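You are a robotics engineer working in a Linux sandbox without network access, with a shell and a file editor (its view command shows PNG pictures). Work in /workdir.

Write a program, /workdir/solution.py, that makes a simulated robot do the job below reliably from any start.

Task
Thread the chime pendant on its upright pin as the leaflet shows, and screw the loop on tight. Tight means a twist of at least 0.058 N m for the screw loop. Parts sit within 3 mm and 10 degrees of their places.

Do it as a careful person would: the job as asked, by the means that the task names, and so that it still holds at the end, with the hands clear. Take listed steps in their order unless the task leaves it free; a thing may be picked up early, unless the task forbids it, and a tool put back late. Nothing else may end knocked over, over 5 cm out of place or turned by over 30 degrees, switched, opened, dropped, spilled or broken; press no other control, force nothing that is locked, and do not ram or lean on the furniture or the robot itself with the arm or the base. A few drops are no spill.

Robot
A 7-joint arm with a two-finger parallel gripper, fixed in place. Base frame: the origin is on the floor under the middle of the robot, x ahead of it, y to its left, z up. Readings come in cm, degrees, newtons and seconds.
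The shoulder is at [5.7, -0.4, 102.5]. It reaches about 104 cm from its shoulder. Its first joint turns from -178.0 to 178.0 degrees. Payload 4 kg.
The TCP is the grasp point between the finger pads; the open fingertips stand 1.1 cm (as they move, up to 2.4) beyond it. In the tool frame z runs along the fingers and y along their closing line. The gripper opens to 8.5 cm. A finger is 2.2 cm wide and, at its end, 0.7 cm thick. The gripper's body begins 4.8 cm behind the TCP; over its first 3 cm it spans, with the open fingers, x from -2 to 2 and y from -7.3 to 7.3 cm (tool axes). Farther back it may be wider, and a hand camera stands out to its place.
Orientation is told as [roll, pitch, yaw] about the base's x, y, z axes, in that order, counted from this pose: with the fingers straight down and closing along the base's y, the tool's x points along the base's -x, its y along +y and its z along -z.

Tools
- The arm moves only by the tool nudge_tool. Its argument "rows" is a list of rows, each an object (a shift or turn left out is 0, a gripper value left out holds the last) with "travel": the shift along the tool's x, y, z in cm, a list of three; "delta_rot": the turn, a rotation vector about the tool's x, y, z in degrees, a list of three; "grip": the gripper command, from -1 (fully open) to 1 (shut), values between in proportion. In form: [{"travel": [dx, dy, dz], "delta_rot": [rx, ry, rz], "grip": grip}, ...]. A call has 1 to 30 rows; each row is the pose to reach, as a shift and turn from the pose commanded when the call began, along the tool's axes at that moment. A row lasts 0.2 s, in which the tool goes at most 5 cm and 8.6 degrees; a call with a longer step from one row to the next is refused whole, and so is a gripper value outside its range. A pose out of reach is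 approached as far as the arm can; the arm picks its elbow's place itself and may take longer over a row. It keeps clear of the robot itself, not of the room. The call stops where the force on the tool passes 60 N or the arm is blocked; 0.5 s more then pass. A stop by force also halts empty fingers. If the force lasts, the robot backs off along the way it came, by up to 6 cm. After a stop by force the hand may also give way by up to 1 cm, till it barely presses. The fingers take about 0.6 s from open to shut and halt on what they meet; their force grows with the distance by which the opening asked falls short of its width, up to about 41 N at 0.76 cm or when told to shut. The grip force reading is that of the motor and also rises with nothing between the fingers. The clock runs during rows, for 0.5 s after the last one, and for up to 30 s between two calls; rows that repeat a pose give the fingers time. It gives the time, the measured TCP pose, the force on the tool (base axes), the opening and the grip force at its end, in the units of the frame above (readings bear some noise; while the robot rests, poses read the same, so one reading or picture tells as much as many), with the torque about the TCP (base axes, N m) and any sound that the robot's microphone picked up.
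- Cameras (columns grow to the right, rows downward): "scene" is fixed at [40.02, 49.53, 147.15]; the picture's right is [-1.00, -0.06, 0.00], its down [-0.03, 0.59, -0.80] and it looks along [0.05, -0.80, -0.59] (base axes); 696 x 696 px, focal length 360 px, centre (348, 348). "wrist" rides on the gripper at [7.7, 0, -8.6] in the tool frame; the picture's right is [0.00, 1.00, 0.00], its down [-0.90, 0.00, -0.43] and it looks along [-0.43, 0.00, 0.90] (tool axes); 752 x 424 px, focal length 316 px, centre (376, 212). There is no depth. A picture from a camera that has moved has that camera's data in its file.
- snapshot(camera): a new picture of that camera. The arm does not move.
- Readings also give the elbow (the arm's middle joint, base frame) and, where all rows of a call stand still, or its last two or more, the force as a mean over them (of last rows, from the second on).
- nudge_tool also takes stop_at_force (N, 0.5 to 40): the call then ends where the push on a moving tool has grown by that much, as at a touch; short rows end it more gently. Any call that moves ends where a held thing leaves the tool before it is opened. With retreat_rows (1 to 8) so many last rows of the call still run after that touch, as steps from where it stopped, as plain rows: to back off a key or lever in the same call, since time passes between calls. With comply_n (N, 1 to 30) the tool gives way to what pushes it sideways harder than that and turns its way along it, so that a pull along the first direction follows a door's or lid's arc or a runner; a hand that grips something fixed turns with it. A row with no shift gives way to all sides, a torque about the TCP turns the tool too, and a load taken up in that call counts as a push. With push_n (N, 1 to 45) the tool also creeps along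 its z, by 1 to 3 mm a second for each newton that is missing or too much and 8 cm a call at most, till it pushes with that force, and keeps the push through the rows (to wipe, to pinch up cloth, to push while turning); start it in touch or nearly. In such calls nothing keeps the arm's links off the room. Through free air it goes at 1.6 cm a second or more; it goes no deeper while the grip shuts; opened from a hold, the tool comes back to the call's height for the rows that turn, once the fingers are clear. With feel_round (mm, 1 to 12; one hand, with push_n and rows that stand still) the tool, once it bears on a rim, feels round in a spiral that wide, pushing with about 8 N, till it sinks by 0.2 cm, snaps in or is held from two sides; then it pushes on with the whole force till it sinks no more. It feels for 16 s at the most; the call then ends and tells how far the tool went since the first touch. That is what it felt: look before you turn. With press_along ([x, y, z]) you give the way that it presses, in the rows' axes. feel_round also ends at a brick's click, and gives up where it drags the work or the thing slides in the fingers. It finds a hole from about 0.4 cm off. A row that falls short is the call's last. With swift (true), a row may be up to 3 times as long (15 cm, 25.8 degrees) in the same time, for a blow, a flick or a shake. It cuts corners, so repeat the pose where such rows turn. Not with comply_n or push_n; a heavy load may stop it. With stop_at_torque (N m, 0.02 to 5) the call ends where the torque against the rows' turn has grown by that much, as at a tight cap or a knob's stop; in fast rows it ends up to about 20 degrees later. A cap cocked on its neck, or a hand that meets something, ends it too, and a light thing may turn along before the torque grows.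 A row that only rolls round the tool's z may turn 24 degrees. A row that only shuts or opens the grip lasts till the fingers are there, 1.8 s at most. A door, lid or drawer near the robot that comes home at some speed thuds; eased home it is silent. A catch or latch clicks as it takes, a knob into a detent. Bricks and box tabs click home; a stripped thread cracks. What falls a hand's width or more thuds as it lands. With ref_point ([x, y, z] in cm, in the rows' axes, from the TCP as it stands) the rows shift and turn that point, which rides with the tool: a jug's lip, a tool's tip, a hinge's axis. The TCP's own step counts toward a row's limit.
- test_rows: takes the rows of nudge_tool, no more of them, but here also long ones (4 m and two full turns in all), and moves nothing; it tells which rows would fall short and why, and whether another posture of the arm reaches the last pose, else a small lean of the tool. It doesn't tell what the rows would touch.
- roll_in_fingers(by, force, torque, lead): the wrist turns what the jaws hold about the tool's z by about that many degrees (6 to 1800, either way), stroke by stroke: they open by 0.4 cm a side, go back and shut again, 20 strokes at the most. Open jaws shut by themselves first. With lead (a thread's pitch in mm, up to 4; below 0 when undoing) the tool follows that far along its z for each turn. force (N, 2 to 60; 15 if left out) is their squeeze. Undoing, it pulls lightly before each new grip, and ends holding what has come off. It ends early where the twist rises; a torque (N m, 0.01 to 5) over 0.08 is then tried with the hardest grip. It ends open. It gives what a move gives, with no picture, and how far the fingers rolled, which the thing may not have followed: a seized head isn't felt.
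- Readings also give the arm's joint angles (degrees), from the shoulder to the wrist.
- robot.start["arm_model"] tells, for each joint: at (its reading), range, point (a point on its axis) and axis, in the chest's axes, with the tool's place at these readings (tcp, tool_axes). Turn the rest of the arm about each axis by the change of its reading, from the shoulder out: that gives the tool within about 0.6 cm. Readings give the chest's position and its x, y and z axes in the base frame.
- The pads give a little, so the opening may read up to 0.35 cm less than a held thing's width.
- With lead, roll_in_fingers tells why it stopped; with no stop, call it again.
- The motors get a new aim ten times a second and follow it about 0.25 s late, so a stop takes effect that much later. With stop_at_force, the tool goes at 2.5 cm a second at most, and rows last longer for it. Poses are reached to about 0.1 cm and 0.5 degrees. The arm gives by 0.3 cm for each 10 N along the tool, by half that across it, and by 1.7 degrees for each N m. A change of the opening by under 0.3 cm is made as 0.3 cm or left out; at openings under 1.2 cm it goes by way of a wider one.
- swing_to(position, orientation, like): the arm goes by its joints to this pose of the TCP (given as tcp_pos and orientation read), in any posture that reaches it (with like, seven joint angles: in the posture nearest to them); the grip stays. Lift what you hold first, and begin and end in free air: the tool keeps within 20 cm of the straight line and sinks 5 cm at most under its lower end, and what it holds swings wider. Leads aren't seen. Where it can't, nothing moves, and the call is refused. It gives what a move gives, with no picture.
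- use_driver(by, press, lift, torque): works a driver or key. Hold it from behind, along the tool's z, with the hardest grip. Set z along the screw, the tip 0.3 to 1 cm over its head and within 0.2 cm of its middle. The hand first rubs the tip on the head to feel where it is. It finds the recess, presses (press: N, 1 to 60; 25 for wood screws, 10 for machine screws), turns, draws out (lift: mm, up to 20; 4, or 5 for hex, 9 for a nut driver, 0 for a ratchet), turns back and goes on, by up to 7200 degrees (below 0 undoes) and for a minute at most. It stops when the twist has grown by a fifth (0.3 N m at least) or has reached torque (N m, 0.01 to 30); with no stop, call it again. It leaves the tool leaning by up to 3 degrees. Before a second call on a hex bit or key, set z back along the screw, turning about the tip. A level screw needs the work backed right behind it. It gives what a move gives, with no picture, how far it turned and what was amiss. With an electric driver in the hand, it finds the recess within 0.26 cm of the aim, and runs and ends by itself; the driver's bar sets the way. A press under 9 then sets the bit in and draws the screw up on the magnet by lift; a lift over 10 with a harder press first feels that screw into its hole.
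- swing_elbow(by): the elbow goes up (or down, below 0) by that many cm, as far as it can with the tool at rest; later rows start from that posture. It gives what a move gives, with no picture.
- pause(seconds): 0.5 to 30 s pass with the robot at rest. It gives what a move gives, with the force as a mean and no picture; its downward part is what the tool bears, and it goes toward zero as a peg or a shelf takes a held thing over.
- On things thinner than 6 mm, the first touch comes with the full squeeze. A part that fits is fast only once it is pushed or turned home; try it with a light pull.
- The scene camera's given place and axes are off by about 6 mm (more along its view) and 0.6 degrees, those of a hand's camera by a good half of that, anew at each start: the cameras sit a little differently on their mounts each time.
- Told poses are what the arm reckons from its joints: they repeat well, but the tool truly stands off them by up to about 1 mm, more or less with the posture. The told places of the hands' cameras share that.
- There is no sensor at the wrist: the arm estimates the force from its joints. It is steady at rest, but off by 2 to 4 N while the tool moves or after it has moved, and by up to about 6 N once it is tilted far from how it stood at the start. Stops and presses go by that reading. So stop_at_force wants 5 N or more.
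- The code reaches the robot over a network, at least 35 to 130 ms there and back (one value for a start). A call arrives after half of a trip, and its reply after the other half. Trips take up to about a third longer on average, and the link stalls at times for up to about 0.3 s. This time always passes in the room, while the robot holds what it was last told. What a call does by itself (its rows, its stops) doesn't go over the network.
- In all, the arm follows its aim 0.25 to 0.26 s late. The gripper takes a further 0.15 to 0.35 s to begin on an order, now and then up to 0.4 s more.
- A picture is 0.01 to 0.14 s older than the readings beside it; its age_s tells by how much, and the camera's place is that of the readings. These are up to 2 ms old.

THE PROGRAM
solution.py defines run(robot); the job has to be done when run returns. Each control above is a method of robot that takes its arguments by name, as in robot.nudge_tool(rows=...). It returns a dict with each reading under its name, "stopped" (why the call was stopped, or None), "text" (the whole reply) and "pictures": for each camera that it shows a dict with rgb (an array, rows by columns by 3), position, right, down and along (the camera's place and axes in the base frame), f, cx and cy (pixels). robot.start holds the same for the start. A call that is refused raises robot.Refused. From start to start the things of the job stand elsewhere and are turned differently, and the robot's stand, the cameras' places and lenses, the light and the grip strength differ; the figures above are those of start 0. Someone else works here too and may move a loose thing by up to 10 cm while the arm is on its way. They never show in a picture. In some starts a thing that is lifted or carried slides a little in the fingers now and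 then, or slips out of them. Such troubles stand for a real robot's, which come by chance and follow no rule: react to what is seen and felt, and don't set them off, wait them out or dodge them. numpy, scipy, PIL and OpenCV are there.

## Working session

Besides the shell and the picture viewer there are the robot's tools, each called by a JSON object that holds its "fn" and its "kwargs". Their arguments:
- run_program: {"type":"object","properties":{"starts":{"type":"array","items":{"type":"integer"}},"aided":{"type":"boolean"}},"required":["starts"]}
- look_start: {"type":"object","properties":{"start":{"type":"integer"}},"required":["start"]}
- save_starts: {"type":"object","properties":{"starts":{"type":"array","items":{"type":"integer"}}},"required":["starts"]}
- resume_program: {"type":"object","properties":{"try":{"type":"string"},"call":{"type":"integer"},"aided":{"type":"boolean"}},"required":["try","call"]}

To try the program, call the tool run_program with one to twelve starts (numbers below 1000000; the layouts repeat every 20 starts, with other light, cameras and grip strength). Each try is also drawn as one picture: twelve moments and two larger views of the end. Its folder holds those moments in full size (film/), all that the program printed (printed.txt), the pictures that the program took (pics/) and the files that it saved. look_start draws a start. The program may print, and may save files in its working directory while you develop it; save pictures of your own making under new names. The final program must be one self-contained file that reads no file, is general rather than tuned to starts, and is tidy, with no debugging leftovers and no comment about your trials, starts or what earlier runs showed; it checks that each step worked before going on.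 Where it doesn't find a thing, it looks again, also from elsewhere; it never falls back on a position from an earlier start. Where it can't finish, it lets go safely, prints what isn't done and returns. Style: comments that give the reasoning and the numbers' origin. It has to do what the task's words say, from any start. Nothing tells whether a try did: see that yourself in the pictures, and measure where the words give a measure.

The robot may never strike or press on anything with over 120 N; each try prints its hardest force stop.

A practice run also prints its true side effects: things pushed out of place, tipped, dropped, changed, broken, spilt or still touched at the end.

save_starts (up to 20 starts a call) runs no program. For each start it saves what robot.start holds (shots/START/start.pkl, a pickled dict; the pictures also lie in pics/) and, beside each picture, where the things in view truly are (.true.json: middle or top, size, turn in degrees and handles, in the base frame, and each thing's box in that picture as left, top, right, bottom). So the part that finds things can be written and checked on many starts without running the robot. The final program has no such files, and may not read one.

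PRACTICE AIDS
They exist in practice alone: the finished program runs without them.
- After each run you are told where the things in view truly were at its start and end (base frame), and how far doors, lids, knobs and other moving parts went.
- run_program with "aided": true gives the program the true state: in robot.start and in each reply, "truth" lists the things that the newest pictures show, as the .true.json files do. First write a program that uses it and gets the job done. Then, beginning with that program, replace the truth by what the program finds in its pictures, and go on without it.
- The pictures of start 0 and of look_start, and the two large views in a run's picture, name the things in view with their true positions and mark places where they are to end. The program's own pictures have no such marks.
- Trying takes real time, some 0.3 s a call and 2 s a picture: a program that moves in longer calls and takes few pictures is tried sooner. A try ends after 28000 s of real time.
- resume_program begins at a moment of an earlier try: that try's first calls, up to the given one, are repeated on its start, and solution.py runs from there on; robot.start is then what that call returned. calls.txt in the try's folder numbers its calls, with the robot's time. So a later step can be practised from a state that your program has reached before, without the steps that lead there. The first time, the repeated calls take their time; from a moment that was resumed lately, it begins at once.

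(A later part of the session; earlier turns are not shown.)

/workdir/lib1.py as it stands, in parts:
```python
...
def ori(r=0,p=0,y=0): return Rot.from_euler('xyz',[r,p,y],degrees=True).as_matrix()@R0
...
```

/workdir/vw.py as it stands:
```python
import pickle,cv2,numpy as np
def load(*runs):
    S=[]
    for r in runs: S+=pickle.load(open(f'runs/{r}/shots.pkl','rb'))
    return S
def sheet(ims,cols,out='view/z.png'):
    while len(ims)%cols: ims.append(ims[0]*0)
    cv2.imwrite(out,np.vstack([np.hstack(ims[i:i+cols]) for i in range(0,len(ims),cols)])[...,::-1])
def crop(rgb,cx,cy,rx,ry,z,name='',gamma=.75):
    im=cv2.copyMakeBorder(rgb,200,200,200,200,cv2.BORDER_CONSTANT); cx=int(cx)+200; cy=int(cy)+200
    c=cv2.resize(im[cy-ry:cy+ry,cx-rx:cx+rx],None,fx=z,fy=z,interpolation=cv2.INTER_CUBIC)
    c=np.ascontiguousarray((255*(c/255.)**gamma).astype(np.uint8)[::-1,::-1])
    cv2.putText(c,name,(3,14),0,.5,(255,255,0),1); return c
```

{"fn": "run_program", "kwargs": {"starts": [0,1,2,3,5,7], "aided": true}}

```text
start 0: the program ran to its end; ended at 389 s after 329 calls; force stops 0; side effects: chime bail is still touched; picture: runs/014_start0/film.png
truly, at the start (base frame, cm): carnelian bead middle [50.0, 3.0, 92.3], turned -90.0 degrees; fluted spacer middle [50.0, -13.0, 92.1], turned -90.0 degrees; pierced dome middle [59.5, 5.0, 92.6], turned -90.0 degrees; chime ball middle [50.0, 13.5, 92.6], turned -90.0 degrees; gilt band middle [59.5, 13.5, 92.3], turned -90.0 degrees; pierced dome middle [59.5, -15.0, 92.6], turned -90.0 degrees; fluted spacer middle [50.0, -18.2, 92.1], turned -90.0 degrees; turquoise bead middle [55.9, -23.5, 92.4], turned -90.0 degrees; lapis bead middle [50.0, 8.2, 92.3], turned -90.0 degrees; fluted spacer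 middle [50.0, -23.5, 92.1], turned -90.0 degrees; carnelian bead middle [61.7, -23.5, 92.3], turned -90.0 degrees; screw loop middle [49.3, -5.0, 93.0], turned -90.0 degrees
truly, at the end (base frame, cm): carnelian bead middle [55.5, -5.0, 93.6], turned -94.0 degrees; fluted spacer middle [55.5, -5.0, 94.3], turned -71.0 degrees; pierced dome middle [55.6, -5.0, 95.3], turned -90.0 degrees; chime ball middle [55.6, -5.0, 95.7], turned -90.0 degrees; gilt band middle [55.6, -5.0, 96.2], turned -91.0 degrees; pierced dome middle [55.6, -5.1, 97.0], turned -89.0 degrees; fluted spacer middle [55.6, -5.0, 98.0], turned -91.0 degrees; turquoise bead middle [55.5, -5.0, 98.8], turned -108.0 degrees; lapis bead middle [55.5, -5.1, 99.7], turned -91.0 degrees; fluted spacer middle [55.6, -5.1, 100.4], turned -91.0 degrees; carnelian bead middle [55.6, -5.1, 101.1], turned -90.0 degrees; screw loop middle [55.6, -5.1, 103.3], turned -89.0 degrees; bead board middle [55.5, -5.0, 91.4], turned -90.0 degrees; pendant leaflet middle [75.3, -3.1, 102.0], turned -89.0 degrees; binding wire spool middle [76.0, -27.5, 92.5], turned -90.0 degrees; medium doming die middle [76.0, 22.0, 92.6], turned -90.0 degrees
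truly, parts that move: chain-nose pliers handle turns from 0 (shut) to 28 (open) degrees: 0 at the start, 0 to 0 on the way, 0 at the end
[55.5 -5. ]
carn (93.2, 1); spacer (94.1, 0); SLID cup [0.19 0.01 0.12] 178 -90.0  [-1,-2,-1]t178 [-2,-2,-1]t178 [-2,-1,-1]t178 4.08 18.1
cup (94.6, 180); ball (95.0, 0); RESYNC 165.7 [59.66, 13.52, 95.56] cmd [59.5 13.5 95.4] [0.1, -0.3, 25.2] F [0.4, -1.3, 0.8] [0.2, 0.1, -0.06] w 4.16 0.0 stopped in row 5: the held thing left the tool; the commanded pose is now the measured one  
LOST band 165.7 [59.66, 13.52, 95.56] cmd [59.66 13.52 95.56] [0.1, -0.3, 25.2] F [0.4, -1.3, 0.8] [0.2, 0.1, -0.06] w 4.16 0.0 stopped in row 5: the held thing left the tool; the commanded pose is now the measured one  
band 19.7  [-1,-1,-14]t0
band (95.7, 0); cap (96.3, 0); spacer (97.8, 0); turq (98.3, 0); lapis (99.3, 0); spacer (100.2, 0); RESYNC 342.7 [68.09, -18.68, 106.47] cmd [ 68.68 -20.25 106.5 ] [-0.3, -0.1, 25.0] F [0.1, -0.1, 1.3] [-0.02, 0.24, -0.02] w 2.52 0.1   
carn (100.7, 0);

start 1: the program ran to its end; ended at 409 s after 327 calls; force stops 0; side effects: chime bail is still touched; picture: runs/014_start1/film.png
truly, at the start (base frame, cm): fluted spacer middle [50.0, -8.0, 92.1], turned -90.0 degrees; pierced dome middle [59.5, 10.0, 92.6], turned -90.0 degrees; chime ball middle [50.0, 18.5, 92.6], turned -90.0 degrees; gilt band middle [59.5, 18.5, 92.3], turned -90.0 degrees; pierced dome middle [59.5, -10.0, 92.6], turned -90.0 degrees; fluted spacer middle [50.0, -13.2, 92.1], turned -90.0 degrees; turquoise bead middle [55.9, -18.5, 92.4], turned -90.0 degrees; fluted spacer middle [50.0, -18.5, 92.1], turned -90.0 degrees; carnelian bead middle [61.7, -18.5, 92.3], turned -90.0 degrees; screw loop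 middle [49.3, 0.0, 93.0], turned -90.0 degrees; pendant pin middle [55.5, 0.0, 96.8], turned -90.0 degrees
truly, at the end (base frame, cm): fluted spacer middle [55.5, 0.0, 94.4], turned -92.0 degrees; pierced dome middle [55.5, 0.0, 95.3], turned -90.0 degrees; chime ball middle [55.6, 0.0, 95.7], turned -90.0 degrees; gilt band middle [55.5, 0.0, 96.2], turned -91.0 degrees; pierced dome middle [55.6, 0.0, 97.0], turned -91.0 degrees; fluted spacer middle [55.6, 0.0, 98.0], turned -91.0 degrees; turquoise bead middle [55.6, 0.0, 98.8], turned -69.0 degrees; lapis bead middle [55.6, 0.0, 99.7], turned -90.0 degrees; fluted spacer middle [55.6, 0.0, 100.4], turned -90.0 degrees; carnelian bead middle [55.6, 0.0, 101.1], turned -90.0 degrees; screw loop middle [55.6, 0.0, 103.1], turned -90.0 degrees; bead board middle [55.5, 0.0, 91.4], turned -90.0 degrees; pendant leaflet middle [74.5, 0.8, 102.0], turned -90.0 degrees; binding wire spool middle [76.0, -22.5, 92.5], turned -90.0 degrees; medium doming die middle [76.0, 27.0, 92.6], turned -90.0 degrees; silver ring middle [74.3, -31.3, 90.6], turned -90.0 degrees
[55.5  0. ]
carn (93.2, 0); spacer (94.1, 0); SLID cup [-0.09 -0.06 -0.69] 180 -90.0  [1,1,1]t180 [1,0,6]t180 [1,0,7]t180 4.04 16.8
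RESYNC 135.1 [55.33, 0.03, 97.56] cmd [55.38  0.12 97.17] [0.1, 0.3, 24.7] F [0.3, 1.7, -1.5] [-0.34, -0.13, -0.02] w 4.04 16.7 stopped in row 14: the force on the tool changed by as much as was asked; the commanded pose now lies on the row's line, as far along as the tool got  
stop2 135.1 [55.33, 0.03, 97.56] cmd [5.533e+01 3.000e-02 9.756e+01] [0.1, 0.3, 24.7] F [0.3, 1.7, -1.5] [-0.34, -0.13, -0.02] w 4.04 16.7 stopped in row 14: the force on the tool changed by as much as was asked; the commanded pose now lies on the row's line, as far along as the tool got  
    T carnelian [55.5, 0.0] y-92.0 t0 [93.2, 94.1] | fluted sp [55.4, 0.0] y-92.0 t0 [94.1, 94.6] | pendant p [55.5, 0.0] y-90.0 t0 [91.2, 102.3] | pierced d [55.5, 0.0] y-90.0 t180 [101.0, 102.5]
cup (94.6, 180); ball (95.0, 0); band (95.7, 0); cap (96.3, 0); spacer (97.8, 0); turq (98.3, 0); lapis (99.3, 0); spacer (100.2, 0); carn (100.7, 0);

start 2: the program ran to its end; ended at 401 s after 336 calls; force stops 0; side effects: chime bail is still touched; picture: runs/014_start2/film.png
truly, at the start (base frame, cm): fluted spacer middle [55.0, -8.0, 92.1], turned -90.0 degrees; pierced dome middle [64.5, 10.0, 92.6], turned -90.0 degrees; chime ball middle [55.0, 18.5, 92.6], turned -90.0 degrees; gilt band middle [64.5, 18.5, 92.3], turned -90.0 degrees; pierced dome middle [64.5, -10.0, 92.6], turned -90.0 degrees; fluted spacer middle [55.0, -13.2, 92.1], turned -90.0 degrees; turquoise bead middle [60.9, -18.5, 92.4], turned -90.0 degrees; lapis bead middle [55.0, 13.2, 92.3], turned -90.0 degrees; fluted spacer middle [55.0, -18.5, 92.1], turned -90.0 degrees
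truly, at the end (base frame, cm): carnelian bead middle [60.5, 0.0, 93.6], turned -77.0 degrees; fluted spacer middle [60.5, 0.0, 94.3], turned -92.0 degrees; pierced dome middle [60.5, 0.0, 95.3], turned -90.0 degrees; chime ball middle [60.4, 0.0, 95.7], turned -93.0 degrees; gilt band middle [64.3, 17.9, 92.3], turned -93.0 degrees; pierced dome middle [60.5, 0.0, 96.8], turned -89.0 degrees; fluted spacer middle [60.5, 0.0, 97.8], turned -89.0 degrees; turquoise bead middle [60.5, 0.0, 98.6], turned -91.0 degrees; lapis bead middle [60.5, 0.0, 99.5], turned -91.0 degrees; fluted spacer middle [60.5, 0.0, 100.2], turned -91.0 degrees; carnelian bead middle [60.5, 0.0, 100.9], turned -91.0 degrees; screw loop middle [60.5, 0.0, 103.2], turned -90.0 degrees; pendant pin middle [60.5, 0.0, 96.8], turned -90.0 degrees; bead board middle [60.5, 0.0, 91.4], turned -90.0 degrees; pendant leaflet middle [79.5, 1.4, 102.0], turned -90.0 degrees; binding wire spool middle [81.0, -22.5, 92.5], turned -90.0 degrees
[60.5  0. ]
carn (93.2, 1); spacer (94.1, 1); RESYNC 100.1 [69.91, 10.15, 106.36] cmd [ 71.48  13.25 106.5 ] [0.1, 0.0, 25.2] F [0.8, -0.6, -0.1] [0.07, 0.05, -0.11] w 5.32 0.1   
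cup (94.6, 180); ball (95.0, 0); RESYNC 168.6 [69.52, 13.38, 106.33] cmd [ 71.48  21.75 106.5 ] [-0.3, -0.3, 25.0] F [-0.5, 0.2, -1.3] [-0.1, -0.02, -0.15] w 5.77 0.1   
RESYNC 178.1 [64.52, 18.49, 106.26] cmd [ 64.5  18.5 106.1] [-0.2, -0.3, 25.1] F [-0.5, 0.2, -0.9] [0.02, -0.01, -0.08] w 4.23 0.1 stopped in row 5: the held thing left the tool; the commanded pose is now the measured one  
LOST band 178.1 [64.52, 18.49, 106.26] cmd [ 64.52  18.49 106.26] [-0.2, -0.3, 25.1] F [-0.5, 0.2, -0.9] [0.02, -0.01, -0.08] w 4.23 0.1 stopped in row 5: the held thing left the tool; the commanded pose is now the measured one  
band 17.8  [-1,-1,0]t0
RESYNC 184.2 [67.7, 19.97, 106.5] cmd [ 71.48  21.75 106.5 ] [-0.1, -0.4, 25.2] F [-0.6, -0.7, 0.3] [0.21, 0.0, -0.1] w 5.71 0.2   
band MOVED [-0.2  0.2] 0 -94.0 [91.9, 92.8]
RESYNC 185.1 [67.69, 19.97, 106.51] cmd [ 71.28  21.95 106.5 ] [-0.2, -0.4, 25.2] F [-0.5, -0.5, -0.1] [0.2, -0.01, -0.1] w 5.71 0.1   
RESYNC 194.8 [64.34, 18.71, 106.06] cmd [ 64.3  18.7 106.1] [-0.2, -0.5, 24.9] F [0.0, 0.3, -1.3] [-0.1, 0.0, -0.11] w 4.09 0.1 stopped in row 5: the held thing left the tool; the commanded pose is now the measured one  
LOST band 194.8 [64.34, 18.71, 106.06] cmd [ 64.34  18.71 106.06] [-0.2, -0.5, 24.9] F [0.0, 0.3, -1.3] [-0.1, 0.0, -0.11] w 4.09 0.1 stopped in row 5: the held thing left the tool; the commanded pose is now the measured one  
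band 17.9  [0,0,0]t1
RESYNC 200.6 [67.73, 20.28, 106.48] cmd [ 71.28  21.95 106.5 ] [-0.2, -0.5, 25.0] F [-0.7, -1.1, 0.7] [0.16, -0.02, -0.17] w 5.77 0.0   
band MOVED [-0.2 -0.6] 18 -93.0 [91.2, 93.5]
RESYNC 201.5 [67.72, 20.29, 106.48] cmd [ 71.28  21.15 106.5 ] [-0.2, -0.5, 25.0] F [-0.7, -1.0, 0.7] [0.16, -0.04, -0.15] w 5.77 0.1   
skip band
RESYNC 205.7 [70.6, -5.09, 106.4] cmd [ 71.48  -6.75 106.5 ] [0.0, -0.2, 25.0] F [-0.3, 0.2, 0.8] [-0.16, -0.15, -0.08] w 5.35 0.1   
cap (96.1, 0); spacer (97.6, 0); turq (98.1, 0); lapis (99.1, 0); spacer (100.0, 0); RESYNC 358.4 [70.53, -6.07, 106.44] cmd [ 73.68 -15.25 106.5 ] [-0.2, -0.1, 24.9] F [0.9, -0.1, -0.4] [-0.04, 0.29, -0.07] w 2.52 0.1   
carn (100.5, 0);

start 3: the program ran to its end; ended at 420 s after 323 calls; force stops 0; side effects: chime bail is still touched; picture: runs/014_start3/film.png
truly, at the start (base frame, cm): carnelian bead middle [60.0, 13.0, 92.3], turned -90.0 degrees; pierced dome middle [69.5, 15.0, 92.6], turned -90.0 degrees; chime ball middle [60.0, 23.5, 92.6], turned -90.0 degrees; gilt band middle [69.5, 23.5, 92.3], turned -90.0 degrees; pierced dome middle [69.5, -5.0, 92.6], turned -90.0 degrees; fluted spacer middle [60.0, -8.2, 92.1], turned -90.0 degrees; turquoise bead middle [65.9, -13.5, 92.4], turned -90.0 degrees; lapis bead middle [60.0, 18.2, 92.3], turned -90.0 degrees; fluted spacer middle [60.0, -13.5, 92.1], turned -90.0 degrees
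truly, at the end (base frame, cm): carnelian bead middle [65.5, 4.9, 93.6], turned -93.0 degrees; fluted spacer middle [65.6, 5.0, 94.3], turned -95.0 degrees; pierced dome middle [65.5, 4.9, 95.3], turned -89.0 degrees; chime ball middle [65.5, 4.9, 95.7], turned -91.0 degrees; gilt band middle [65.5, 4.9, 96.2], turned -91.0 degrees; pierced dome middle [65.5, 4.9, 97.0], turned -89.0 degrees; fluted spacer middle [65.5, 4.9, 98.0], turned -91.0 degrees; turquoise bead middle [65.6, 4.9, 98.8], turned -96.0 degrees; lapis bead middle [65.6, 4.9, 99.7], turned -91.0 degrees; fluted spacer middle [65.5, 4.9, 100.4], turned -87.0 degrees; carnelian bead middle [65.6, 4.9, 101.1], turned -90.0 degrees; screw loop middle [65.5, 4.9, 103.1], turned -90.0 degrees; bead board middle [65.5, 5.0, 91.4], turned -90.0 degrees; pendant leaflet middle [84.5, 5.8, 102.0], turned -90.0 degrees; binding wire spool middle [86.0, -17.5, 92.5], turned -90.0 degrees; silver ring middle [84.3, -26.3, 90.6], turned -90.0 degrees
.1] [-0.5, -1.9, 25.0] F [1.0, 0.5, 0.5] [-0.05, 0.12, -0.01] w 4.52 18.9   
band (95.7, 0); RESYNC 203.6 [70.63, 7.4, 106.41] cmd [ 72.48   8.25 106.5 ] [0.0, -0.7, 25.1] F [1.4, 1.6, -0.9] [-0.22, 0.28, 0.08] w 5.44 0.1   
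RESYNC 205.8 [71.05, 6.39, 106.27] cmd [ 76.48  -1.75 106.5 ] [-0.3, -1.0, 25.0] F [0.9, 0.9, -0.3] [-0.25, 0.11, 0.09] w 5.44 0.0   
cap (96.3, 0); RESYNC 238.4 [70.63, 7.38, 106.42] cmd [ 72.48   8.25 106.5 ] [0.0, -0.6, 25.0] F [0.9, 1.3, 1.1] [-0.34, 0.25, -0.05] w 2.58 0.1   
spacer (97.8, 0); RESYNC 268.9 [70.55, 7.47, 106.42] cmd [ 72.48   8.25 106.5 ] [-0.1, -0.5, 25.2] F [-1.2, 0.1, -0.9] [-0.2, -0.21, -0.09] w 2.72 0.1   
RESYNC 270.1 [71.1, 1.56, 106.35] cmd [ 72.88 -10.25 106.5 ] [-0.3, -0.6, 25.1] F [0.0, 1.4, 0.1] [-0.3, 0.04, -0.08] w 2.72 0.1   
RESYNC 279.0 [65.86, -13.51, 95.71] cmd [ 65.9  -13.5   95.66] [-0.3, -0.5, 25.1] F [1.1, 0.6, -0.5] [-0.08, 0.22, -0.13] w 1.09 0.0 stopped in row 5: the held thing left the tool; the commanded pose is now the measured one  
LOST turq 279.0 [65.86, -13.51, 95.71] cmd [ 65.86 -13.51  95.71] [-0.3, -0.5, 25.1] F [1.1, 0.6, -0.5] [-0.08, 0.22, -0.13] w 1.09 0.0 stopped in row 5: the held thing left the tool; the commanded pose is now the measured one  
turq 19.9  [0,0,-13]t0
RESYNC 285.4 [70.04, -11.47, 106.36] cmd [ 72.88 -10.25 106.5 ] [-0.4, -0.4, 25.3] F [-1.8, 0.2, 0.1] [-0.13, -0.15, 0.01] w 2.69 0.0   
turq (98.3, 0); RESYNC 313.2 [70.61, 7.39, 106.46] cmd [ 72.48   8.25 106.5 ] [-0.2, -0.6, 24.7] F [-0.1, 0.6, 0.8] [-0.08, -0.04, -0.03] w 2.48 0.0   
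lapis (99.3, 0); RESYNC 341.0 [70.52, 7.46, 106.3] cmd [ 72.48   8.25 106.5 ] [-0.3, -0.3, 25.2] F [0.3, 0.8, -1.2] [-0.15, 0.16, -0.01] w 2.58 0.1   
SLID spacer [ 0.04 -0.01 -0.01] 8 -87.0  [-1,-1,-1]t8 [0,0,0]t8 [0,0,0]t8 1.39 18.6
spacer (100.2, 0); RESYNC 368.0 [70.52, 7.39, 106.43] cmd [ 72.48   8.25 106.5 ] [0.2, -0.6, 24.7] F [0.8, 0.0, -0.2] [-0.15, 0.11, 0.05] w 2.52 0.1   
RESYNC 369.6 [70.75, 6.49, 106.4] cmd [ 78.68 -10.25 106.5 ] [0.2, -0.7, 24.7] F [-0.2, 0.8, -0.5] [-0.17, 0.05, -0.06] w 2.52 0.1   
RESYNC 371.8 [71.16, -4.54, 106.35] cmd [ 71.7 -13.5 106.5] [-0.2, -1.1, 24.9] F [1.9, 0.4, -0.6] [-0.11, 0.27, -0.07] w 2.52 0.0   
RESYNC 380.6 [71.62, -13.51, 103.08] cmd [ 71.7  -13.5  106.36] [-0.3, -1.1, 24.9] F [1.6, -1.1, -2.6] [0.14, 0.2, 0.02] w 1.29 20.1   
carn (100.7, 0); RESYNC 398.0 [70.59, 7.42, 106.47] cmd [ 72.48   8.25 106.5 ] [-0.4, -0.6, 25.0] F [0.9, 0.5, 1.8] [-0.14, 0.1, -0.03] w 2.48 0.0

start 5: the program ran to its end; ended at 380 s after 323 calls; force stops 0; side effects: chime bail is still touched; picture: runs/014_start5/film.png
truly, at the start (base frame, cm): carnelian bead middle [50.0, 13.0, 92.3], turned -90.0 degrees; fluted spacer middle [50.0, -3.0, 92.1], turned -90.0 degrees; pierced dome middle [59.5, 15.0, 92.6], turned -90.0 degrees; chime ball middle [50.0, 23.5, 92.6], turned -90.0 degrees; gilt band middle [59.5, 23.5, 92.3], turned -90.0 degrees; pierced dome middle [59.5, -5.0, 92.6], turned -90.0 degrees; fluted spacer middle [50.0, -8.2, 92.1], turned -90.0 degrees; turquoise bead middle [55.9, -13.5, 92.4], turned -90.0 degrees; lapis bead middle [50.0, 18.2, 92.3], turned -90.0 degrees; fluted spacer middle [50.0, -13.5, 92.1], turned -90.0 degrees; carnelian bead middle [61.7, -13.5, 92.3],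 turned -90.0 degrees; screw loop middle [49.3, 5.0, 93.0], turned -90.0 degrees; pendant pin middle [55.5, 5.0, 96.8], turned -90.0 degrees; bead board middle [55.5, 5.0, 91.4], turned -90.0 degrees; silver ring middle [73.5, -28.7, 90.6], turned -90.0 degrees; silver ring middle [74.3, -26.3, 90.6], turned -90.0 degrees
truly, at the end (base frame, cm): carnelian bead middle [55.5, 5.0, 93.7], turned -93.0 degrees; fluted spacer middle [55.5, 4.9, 94.4], turned -93.0 degrees; pierced dome middle [55.5, 5.1, 95.4], turned -90.0 degrees; chime ball middle [55.5, 5.0, 95.7], turned -92.0 degrees; gilt band middle [55.5, 5.1, 96.2], turned -91.0 degrees; pierced dome middle [55.5, 5.0, 97.2], turned -90.0 degrees; fluted spacer middle [55.5, 5.1, 98.2], turned -91.0 degrees; turquoise bead middle [55.5, 5.1, 98.9], turned -90.0 degrees; lapis bead middle [55.5, 5.1, 99.9], turned -90.0 degrees; fluted spacer middle [55.5, 5.1, 100.6], turned -90.0 degrees; carnelian bead middle [55.5, 5.1, 101.3], turned -90.0 degrees; screw loop middle [55.5, 5.1, 103.2], turned -90.0 degrees; bead board middle [55.5, 5.0, 91.4], turned -90.0 degrees; pendant leaflet middle [74.5, 5.8, 102.0], turned -90.0 degrees; binding wire spool middle [76.0, -17.5, 92.5], turned -90.0 degrees; medium doming die middle [76.0, 32.0, 92.6], turned -90.0 degrees
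truly, parts that move: chain-nose pliers handle turns from 0 (shut) to 28 (open) degrees: 0 at the start, 0 to 0 on the way, 0 at the end
[55.5  5. ]
carn (93.2, 0); spacer (94.1, 0); cup (94.6, 180); ball (95.0, 0); RESYNC 138.5 [65.89, 24.34, 106.54] cmd [ 66.48  26.75 106.5 ] [0.0, -0.2, 25.0] F [2.6, 0.5, 0.0] [0.02, 0.06, -0.04] w 5.71 0.0   
band (95.7, 0); cap (96.1, 6); spacer (97.8, 6); turq (98.3, 6); lapis (99.3, 6); spacer (100.2, 6); carn (100.7, 6);

start 7: the program ran to its end; ended at 370 s after 337 calls; force stops 0; side effects: chime bail is still touched; picture: runs/014_start7/film.png
truly, at the start (base frame, cm): carnelian bead middle [45.0, -2.0, 92.3], turned -90.0 degrees; fluted spacer middle [45.0, -18.0, 92.1], turned -90.0 degrees; pierced dome middle [54.5, 0.0, 92.6], turned -90.0 degrees; chime ball middle [45.0, 8.5, 92.6], turned -90.0 degrees; gilt band middle [54.5, 8.5, 92.3], turned -90.0 degrees; pierced dome middle [54.5, -20.0, 92.6], turned -90.0 degrees; fluted spacer middle [45.0, -23.2, 92.1], turned -90.0 degrees; turquoise bead middle [50.9, -28.5, 92.4], turned -90.0 degrees; lapis bead middle [45.0, 3.2, 92.3], turned -90.0 degrees; fluted spacer middle [45.0, -28.5, 92.1], turned -90.0 degrees; carnelian bead middle [56.7, -28.5, 92.3], turned -90.0 degrees; screw loop middle [44.3, -10.0, 93.0], turned -90.0 degrees; pendant pin middle [50.5, -10.0, 96.8], turned -90.0 degrees; bead board middle [50.5, -10.0, 91.4], turned -90.0 degrees; pendant leaflet middle [69.5, -9.2, 102.0], turned -90.0 degrees
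truly, at the end (base frame, cm): carnelian bead middle [50.5, -10.0, 93.6], turned -90.0 degrees; fluted spacer middle [50.5, -10.0, 94.3], turned -92.0 degrees; pierced dome middle [50.5, -10.0, 95.3], turned -90.0 degrees; chime ball middle [50.5, -10.0, 95.7], turned -93.0 degrees; gilt band middle [50.5, -10.0, 96.2], turned -90.0 degrees; pierced dome middle [50.5, -10.0, 97.0], turned -89.0 degrees; fluted spacer middle [50.4, -10.1, 98.0], turned -89.0 degrees; turquoise bead middle [50.5, -10.0, 98.8], turned -89.0 degrees; lapis bead middle [50.5, -10.0, 99.7], turned -89.0 degrees; fluted spacer middle [50.5, -10.0, 100.4], turned -91.0 degrees; carnelian bead middle [50.5, -10.0, 101.1], turned -91.0 degrees; screw loop middle [50.4, -10.0, 103.2], turned -90.0 degrees; bead board middle [50.5, -10.0, 91.4], turned -90.0 degrees; pendant leaflet middle [69.5, -9.2, 102.0], turned -90.0 degrees; binding wire spool middle [71.0, -32.5, 92.5], turned -90.0 degrees; medium doming die middle [71.0, 17.0, 92.6], turned -90.0 degrees
[ 50.5 -10. ]
carn (93.2, 0); spacer (94.1, 0); cup (94.6, 180); ball (95.0, 0); band (95.7, 0); SLID cap [0.18 0.02 0.09] 1 -90.0  [-1,-1,-1]t1 [-2,-1,-1]t1 [-2,-1,-1]t1 4.09 18.9
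cap (96.3, 0); spacer (97.8, 0); SLID turq [0.23 0.07 0.05] 0 -90.0  [-2,0,-1]t0 [-1,0,-1]t0 [-2,0,-1]t0 1.49 20.0
turq (98.3, 0); lapis (99.3, 0); SLID spacer [0.27 0.04 0.03] 1 -90.0  [-2,-1,0]t1 [-2,-1,0]t1 [-3,-1,0]t1 1.39 16.6
spacer (100.2, 0); carn (100.7, 0);
```

```bash
cd /workdir && cat > v2.py <<'E'
from vw import *
import sys
ims=[]
for run,n,cy,r in [('014_start1','2_0grip',295,80),('014_start1','2_0above',295,80),('014_start1','2in',295,80),('014_start1','2after',200,80),
  ('014_start2','4_0grip',295,80),('014_start2','4_0lost',200,120),('014_start2','4_1lost',200,120),('014_start2','4_2top2',110,80),
  ('014_start5','4after',180,50),('014_start5','5in',240,80),('014_start5','5after',180,50),('014_start5','10after',180,50),
  ('014_start3','9_0grip',280,35),('014_start3','9_0above',280,35),('014_start3','9in',280,35),('014_start3','7_0lost',270,50)]:
    d={s['name']:s for s in load(run)}
    ims.append(cv2.resize(crop(d[n]['pic']['rgb'],376,cy,r,r,4,''),(380,380),interpolation=cv2.INTER_AREA)); cv2.putText(ims[-1],run[4:]+' '+n,(3,14),0,.5,(255,255,0),1)
sheet(ims,4)
E
python v2.py; cat runs/014_start3/printed.txt | cut -c1-150 | head -30
```

```text
[65.5  5. ]
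RESYNC 37.6 [69.94, 7.17, 107.26] cmd [ 72.48   8.25 106.5 ] [-0.1, -0.2, 24.9] F [1.0, 0.7, -0.5] [-0.15, 0.05, -0.06] w 2.55 0.1   
carn (93.2, 0); RESYNC 63.6 [70.29, 7.26, 106.41] cmd [ 72.48   8.25 106.5 ] [0.1, 0.0, 24.8] F [0.1, -0.8, 0.8] [-0.06, -0.13, 0.01] w 2.58 0.0   
spacer (94.1, 0); RESYNC 89.8 [70.31, 7.23, 106.4] cmd [ 72.48   8.25 106.5 ] [0.0, 0.0, 25.3] F [0.7, 0.5, 2.1] [-0.23, 0.03, -0.06] w 5.3 0.1   
RESYNC 90.8 [70.3, 7.22, 106.44] cmd [ 76.48  18.25 106.5 ] [0.0, 0.0, 25.3] F [1.0, 0.6, 2.1] [-0.26, 0.07, -0.05] w 5.3 0.1   
RESYNC 94.0 [69.39, 13.97, 106.39] cmd [ 69.5  15.  106.5] [-0.2, -0.3, 25.3] F [-0.1, 1.6, -0.3] [-0.21, 0.03, -0.08] w 5.3 0.1   
RESYNC 102.5 [69.49, 14.93, 105.79] cmd [ 69.5   15.   106.96] [-0.2, -0.4, 25.3] F [0.3, 0.9, -0.2] [-0.23, -0.01, -0.12] w 4.08 19.0   
cup (94.6, 180); RESYNC 125.6 [70.57, 7.46, 106.37] cmd [ 72.48   8.25 106.5 ] [0.0, -0.5, 24.9] F [-0.6, -0.7, 0.7] [0.06, -0.13, -0.03] w 2.79 0.1  
RESYNC 127.4 [68.14, 18.94, 106.37] cmd [ 66.98  26.75 106.5 ] [-0.4, -0.3, 25.2] F [1.4, 0.0, 1.1] [0.01, 0.09, -0.11] w 2.79 0.0   
ball (95.0, 0); RESYNC 159.0 [70.61, 7.39, 106.34] cmd [ 72.48   8.25 106.5 ] [-0.1, -0.5, 24.8] F [0.4, -0.1, 0.0] [-0.09, 0.05, -0.01] w 5.75 0.0   
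RESYNC 161.1 [70.68, 8.46, 106.28] cmd [ 76.48  26.75 106.5 ] [-0.1, -0.8, 24.8] F [1.9, 0.1, -0.2] [-0.13, 0.14, -0.04] w 5.75 0.1   
RESYNC 169.7 [69.89, 15.89, 106.15] cmd [ 69.5  23.5 106.5] [-0.3, -1.8, 25.1] F [0.3, -0.4, -0.9] [0.01, 0.01, -0.03] w 5.75 0.0   
RESYNC 178.3 [69.43, 23.53, 102.61] cmd [ 69.5  23.5 106.1] [-0.5, -1.9, 25.0] F [1.0, 0.5, 0.5] [-0.05, 0.12, -0.01] w 4.52 18.9   
band (95.7, 0); RESYNC 203.6 [70.63, 7.4, 106.41] cmd [ 72.48   8.25 106.5 ] [0.0, -0.7, 25.1] F [1.4, 1.6, -0.9] [-0.22, 0.28, 0.08] w 5.44 0.1   
RESYNC 205.8 [71.05, 6.39, 106.27] cmd [ 76.48  -1.75 106.5 ] [-0.3, -1.0, 25.0] F [0.9, 0.9, -0.3] [-0.25, 0.11, 0.09] w 5.44 0.0   
cap (96.3, 0); RESYNC 238.4 [70.63, 7.38, 106.42] cmd [ 72.48   8.25 106.5 ] [0.0, -0.6, 25.0] F [0.9, 1.3, 1.1] [-0.34, 0.25, -0.05] w 2.58 0.1   
spacer (97.8, 0); RESYNC 268.9 [70.55, 7.47, 106.42] cmd [ 72.48   8.25 106.5 ] [-0.1, -0.5, 25.2] F [-1.2, 0.1, -0.9] [-0.2, -0.21, -0.09] w 2.72 0.1
RESYNC 270.1 [71.1, 1.56, 106.35] cmd [ 72.88 -10.25 106.5 ] [-0.3, -0.6, 25.1] F [0.0, 1.4, 0.1] [-0.3, 0.04, -0.08] w 2.72 0.1   
RESYNC 279.0 [65.86, -13.51, 95.71] cmd [ 65.9  -13.5   95.66] [-0.3, -0.5, 25.1] F [1.1, 0.6, -0.5] [-0.08, 0.22, -0.13] w 1.09 0.0 stopped in row 5:
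LOST turq 279.0 [65.86, -13.51, 95.71] cmd [ 65.86 -13.51  95.71] [-0.3, -0.5, 25.1] F [1.1, 0.6, -0.5] [-0.08, 0.22, -0.13] w 1.09 0.0 stopped in row
turq 19.9  [0,0,-13]t0
RESYNC 285.4 [70.04, -11.47, 106.36] cmd [ 72.88 -10.25 106.5 ] [-0.4, -0.4, 25.3] F [-1.8, 0.2, 0.1] [-0.13, -0.15, 0.01] w 2.69 0.0   
turq (98.3, 0); RESYNC 313.2 [70.61, 7.39, 106.46] cmd [ 72.48   8.25 106.5 ] [-0.2, -0.6, 24.7] F [-0.1, 0.6, 0.8] [-0.08, -0.04, -0.03] w 2.48 0.0  
lapis (99.3, 0); RESYNC 341.0 [70.52, 7.46, 106.3] cmd [ 72.48   8.25 106.5 ] [-0.3, -0.3, 25.2] F [0.3, 0.8, -1.2] [-0.15, 0.16, -0.01] w 2.58 0.1   
SLID spacer [ 0.04 -0.01 -0.01] 8 -87.0  [-1,-1,-1]t8 [0,0,0]t8 [0,0,0]t8 1.39 18.6
spacer (100.2, 0); RESYNC 368.0 [70.52, 7.39, 106.43] cmd [ 72.48   8.25 106.5 ] [0.2, -0.6, 24.7] F [0.8, 0.0, -0.2] [-0.15, 0.11, 0.05] w 2.52 0.1  
RESYNC 369.6 [70.75, 6.49, 106.4] cmd [ 78.68 -10.25 106.5 ] [0.2, -0.7, 24.7] F [-0.2, 0.8, -0.5] [-0.17, 0.05, -0.06] w 2.52 0.1   
RESYNC 371.8 [71.16, -4.54, 106.35] cmd [ 71.7 -13.5 106.5] [-0.2, -1.1, 24.9] F [1.9, 0.4, -0.6] [-0.11, 0.27, -0.07] w 2.52 0.0   
RESYNC 380.6 [71.62, -13.51, 103.08] cmd [ 71.7  -13.5  106.36] [-0.3, -1.1, 24.9] F [1.6, -1.1, -2.6] [0.14, 0.2, 0.02] w 1.29 20.1   
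carn (100.7, 0); RESYNC 398.0 [70.59, 7.42, 106.47] cmd [ 72.48   8.25 106.5 ] [-0.4, -0.6, 25.0] F [0.9, 0.5, 1.8] [-0.14, 0.1, -0.03] w 2.48 0.0   
```

View /workdir/view/z.png

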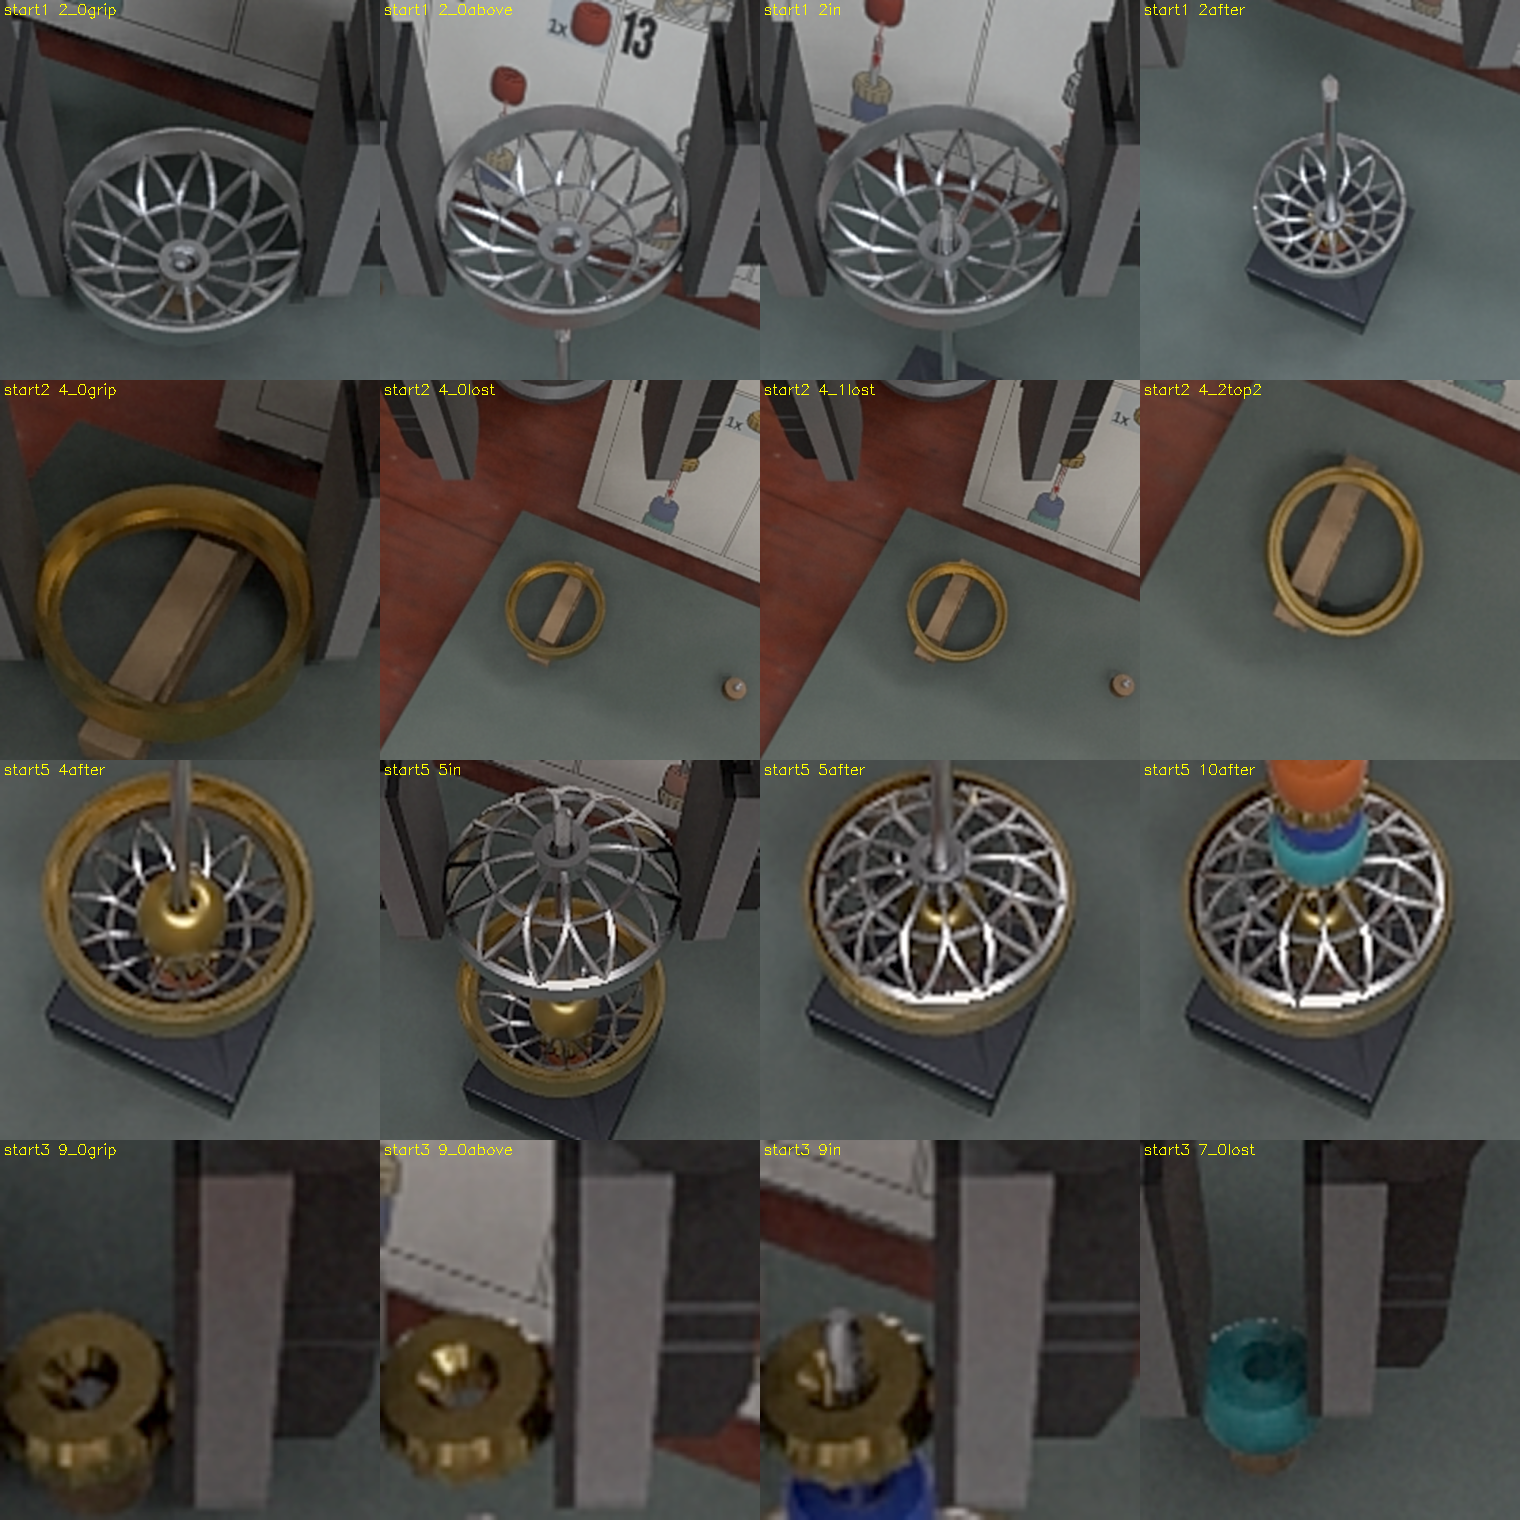

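```bash
cd /workdir && cat > an2.py <<'E'
from vw import *
from lib1 import *
import json,glob
ims=[]
for s in range(20):
    st=pickle.load(open(f'shots/{s}/start.pkl','rb')); p=st['pictures']['wrist']; R=ori(*st['orientation'])
    tj=json.load(open(glob.glob(f'shots/{s}/pics/*scene.true.json')[0])); T=tj if isinstance(tj,list) else tj.get('things')
    b=[t for t in T if t['name']=='bead board']
    print(s,(R.T@(np.array(p['position'])-st['tcp_pos'])).round(2),(R.T@p['right']).round(3),(R.T@p['along']).round(3),p['f'],p['cx'],p['cy'],st['tcp_pos'],st['chest position'],b and b[0].get('centre'), round(st['pictures']['scene']['f']),np.round(st['pictures']['scene']['position']))
    ims.append(cv2.resize(p['rgb'][::-1,::-1],None,fx=.5,fy=.5,interpolation=cv2.INTER_AREA))
sheet(ims,4)
E
python an2.py
```

```text
0 [ 7.78 -0.   -8.59] [ 0.     1.    -0.002] [-0.43   0.002  0.903] 316.2 376.0 212.0 [24.51, -28.64, 120.62] [-0.01, 0.0, 102.46] [] 360 [ 40.  50. 147.]
1 [ 7.64 -0.05 -8.63] [ 0.     1.    -0.001] [-0.43   0.001  0.903] 316.2 376.0 212.0 [30.67, 29.01, 114.82] [0.01, 0.01, 102.48] [] 280 [  5. -49. 147.]
2 [ 7.62 -0.02 -8.58] [-0.  1.  0.] [-0.43  -0.     0.903] 316.2 376.0 212.0 [27.16, 26.09, 114.81] [-0.0, 0.01, 102.5] [] 307 [ 22. -65. 147.]
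3 [ 7.61  0.02 -8.62] [0.    1.    0.001] [-0.429 -0.001  0.903] 316.2 376.0 212.0 [25.86, 27.29, 118.74] [0.01, -0.01, 102.5] [] 297 [ 22. -64. 147.]
4 [ 7.74 -0.03 -8.62] [-0.002  1.     0.002] [-0.431 -0.003  0.902] 316.2 376.0 212.0 [39.05, -24.27, 114.75] [0.01, -0.0, 102.49] [50.5, 5.0, 91.4] 316 [ 22.  65. 147.]
5 [ 7.71  0.02 -8.58] [0.    1.    0.002] [-0.43  -0.002  0.903] 316.2 376.0 212.0 [38.72, -20.9, 114.81] [-0.0, -0.02, 102.48] [55.5, 5.0, 91.4] 329 [ 22.  65. 147.]
6 [ 7.61  0.02 -8.62] [0.002 1.    0.   ] [-0.43   0.     0.903] 316.2 376.0 212.0 [37.46, 3.61, 114.78] [-0.0, 0.03, 102.48] [55.5, -5.0, 91.4] 275 [  5. -65. 163.]
7 [ 7.73 -0.05 -8.61] [ 0.  1. -0.] [-0.43   0.     0.903] 316.2 376.0 212.0 [33.29, -17.51, 117.76] [-0.02, -0.0, 102.48] [50.5, -10.0, 91.4] 301 [ 40. -65. 147.]
8 [ 7.65 -0.06 -8.61] [ 0.  1. -0.] [-0.43   0.     0.903] 316.2 376.0 212.0 [35.6, 12.19, 123.12] [0.01, 0.0, 102.48] [50.5, -5.0, 91.4] 344 [ 22. -50. 163.]
9 [ 7.6  -0.01 -8.6 ] [-0.001  1.    -0.   ] [-0.431  0.     0.902] 316.2 376.0 212.0 [36.67, -8.54, 114.77] [0.01, -0.0, 102.46] [60.5, -10.0, 91.4] 296 [  5.  50. 147.]
10 [ 7.64 -0.   -8.42] [ 0.     1.    -0.001] [-0.43   0.001  0.903] 316.2 376.0 212.0 [30.2, 22.46, 122.38] [0.0, -0.01, 102.49] [50.5, 5.0, 91.4] 342 [ 22. -65. 163.]
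11 [ 7.73  0.02 -8.6 ] [-0.     1.     0.001] [-0.432 -0.001  0.902] 316.2 376.0 212.0 [37.64, -1.27, 114.77] [0.02, 0.01, 102.49] [55.5, 5.0, 91.4] 318 [ 22. -65. 147.]
12 [ 7.75 -0.02 -8.6 ] [-0.001  1.     0.001] [-0.43  -0.001  0.903] 316.2 376.0 212.0 [37.61, 1.31, 118.64] [0.0, 0.0, 102.48] [55.5, -5.0, 91.4] 288 [  5. -65. 163.]
13 [ 7.74  0.03 -8.6 ] [-0.     1.     0.001] [-0.429 -0.001  0.903] 316.2 376.0 212.0 [43.21, 15.79, 119.88] [-0.01, -0.01, 102.47] [50.5, -10.0, 91.4] 317 [ 22.  50. 147.]
14 [ 7.74  0.06 -8.63] [-0.     1.    -0.001] [-0.431  0.001  0.902] 316.2 376.0 212.0 [34.99, 13.69, 114.75] [-0.0, -0.01, 102.51] [50.5, -5.0, 91.4] 259 [ 22. -65. 163.]
15 [ 7.75 -0.04 -8.61] [-0.001  1.     0.   ] [-0.43  -0.     0.903] 316.2 376.0 212.0 [48.53, 20.05, 114.8] [0.0, -0.01, 102.48] [60.5, -10.0, 91.4] 315 [ 22. -50. 147.]
16 [ 7.65 -0.07 -8.61] [0. 1. 0.] [-0.431 -0.     0.903] 316.2 376.0 212.0 [36.85, 7.66, 114.76] [-0.01, -0.0, 102.48] [50.5, -10.0, 91.4] 351 [  5. -50. 163.]
17 [ 7.7  -0.07 -8.6 ] [-0.002  1.    -0.   ] [-0.428 -0.     0.904] 316.2 376.0 212.0 [23.0, -29.77, 117.76] [0.01, -0.0, 102.48] [] 360 [ 22. -50. 147.]
18 [ 7.77  0.04 -8.59] [ 0.     1.    -0.001] [-0.428  0.001  0.904] 316.2 376.0 212.0 [39.65, 18.35, 114.83] [-0.01, -0.0, 102.49] [60.5, -10.0, 91.4] 338 [ 22. -65. 147.]
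19 [ 7.63 -0.07 -8.6 ] [0. 1. 0.] [-0.43   0.     0.903] 316.2 376.0 212.0 [23.45, -29.4, 119.74] [-0.01, 0.0, 102.48] [] 339 [ 23. -64. 147.]
```

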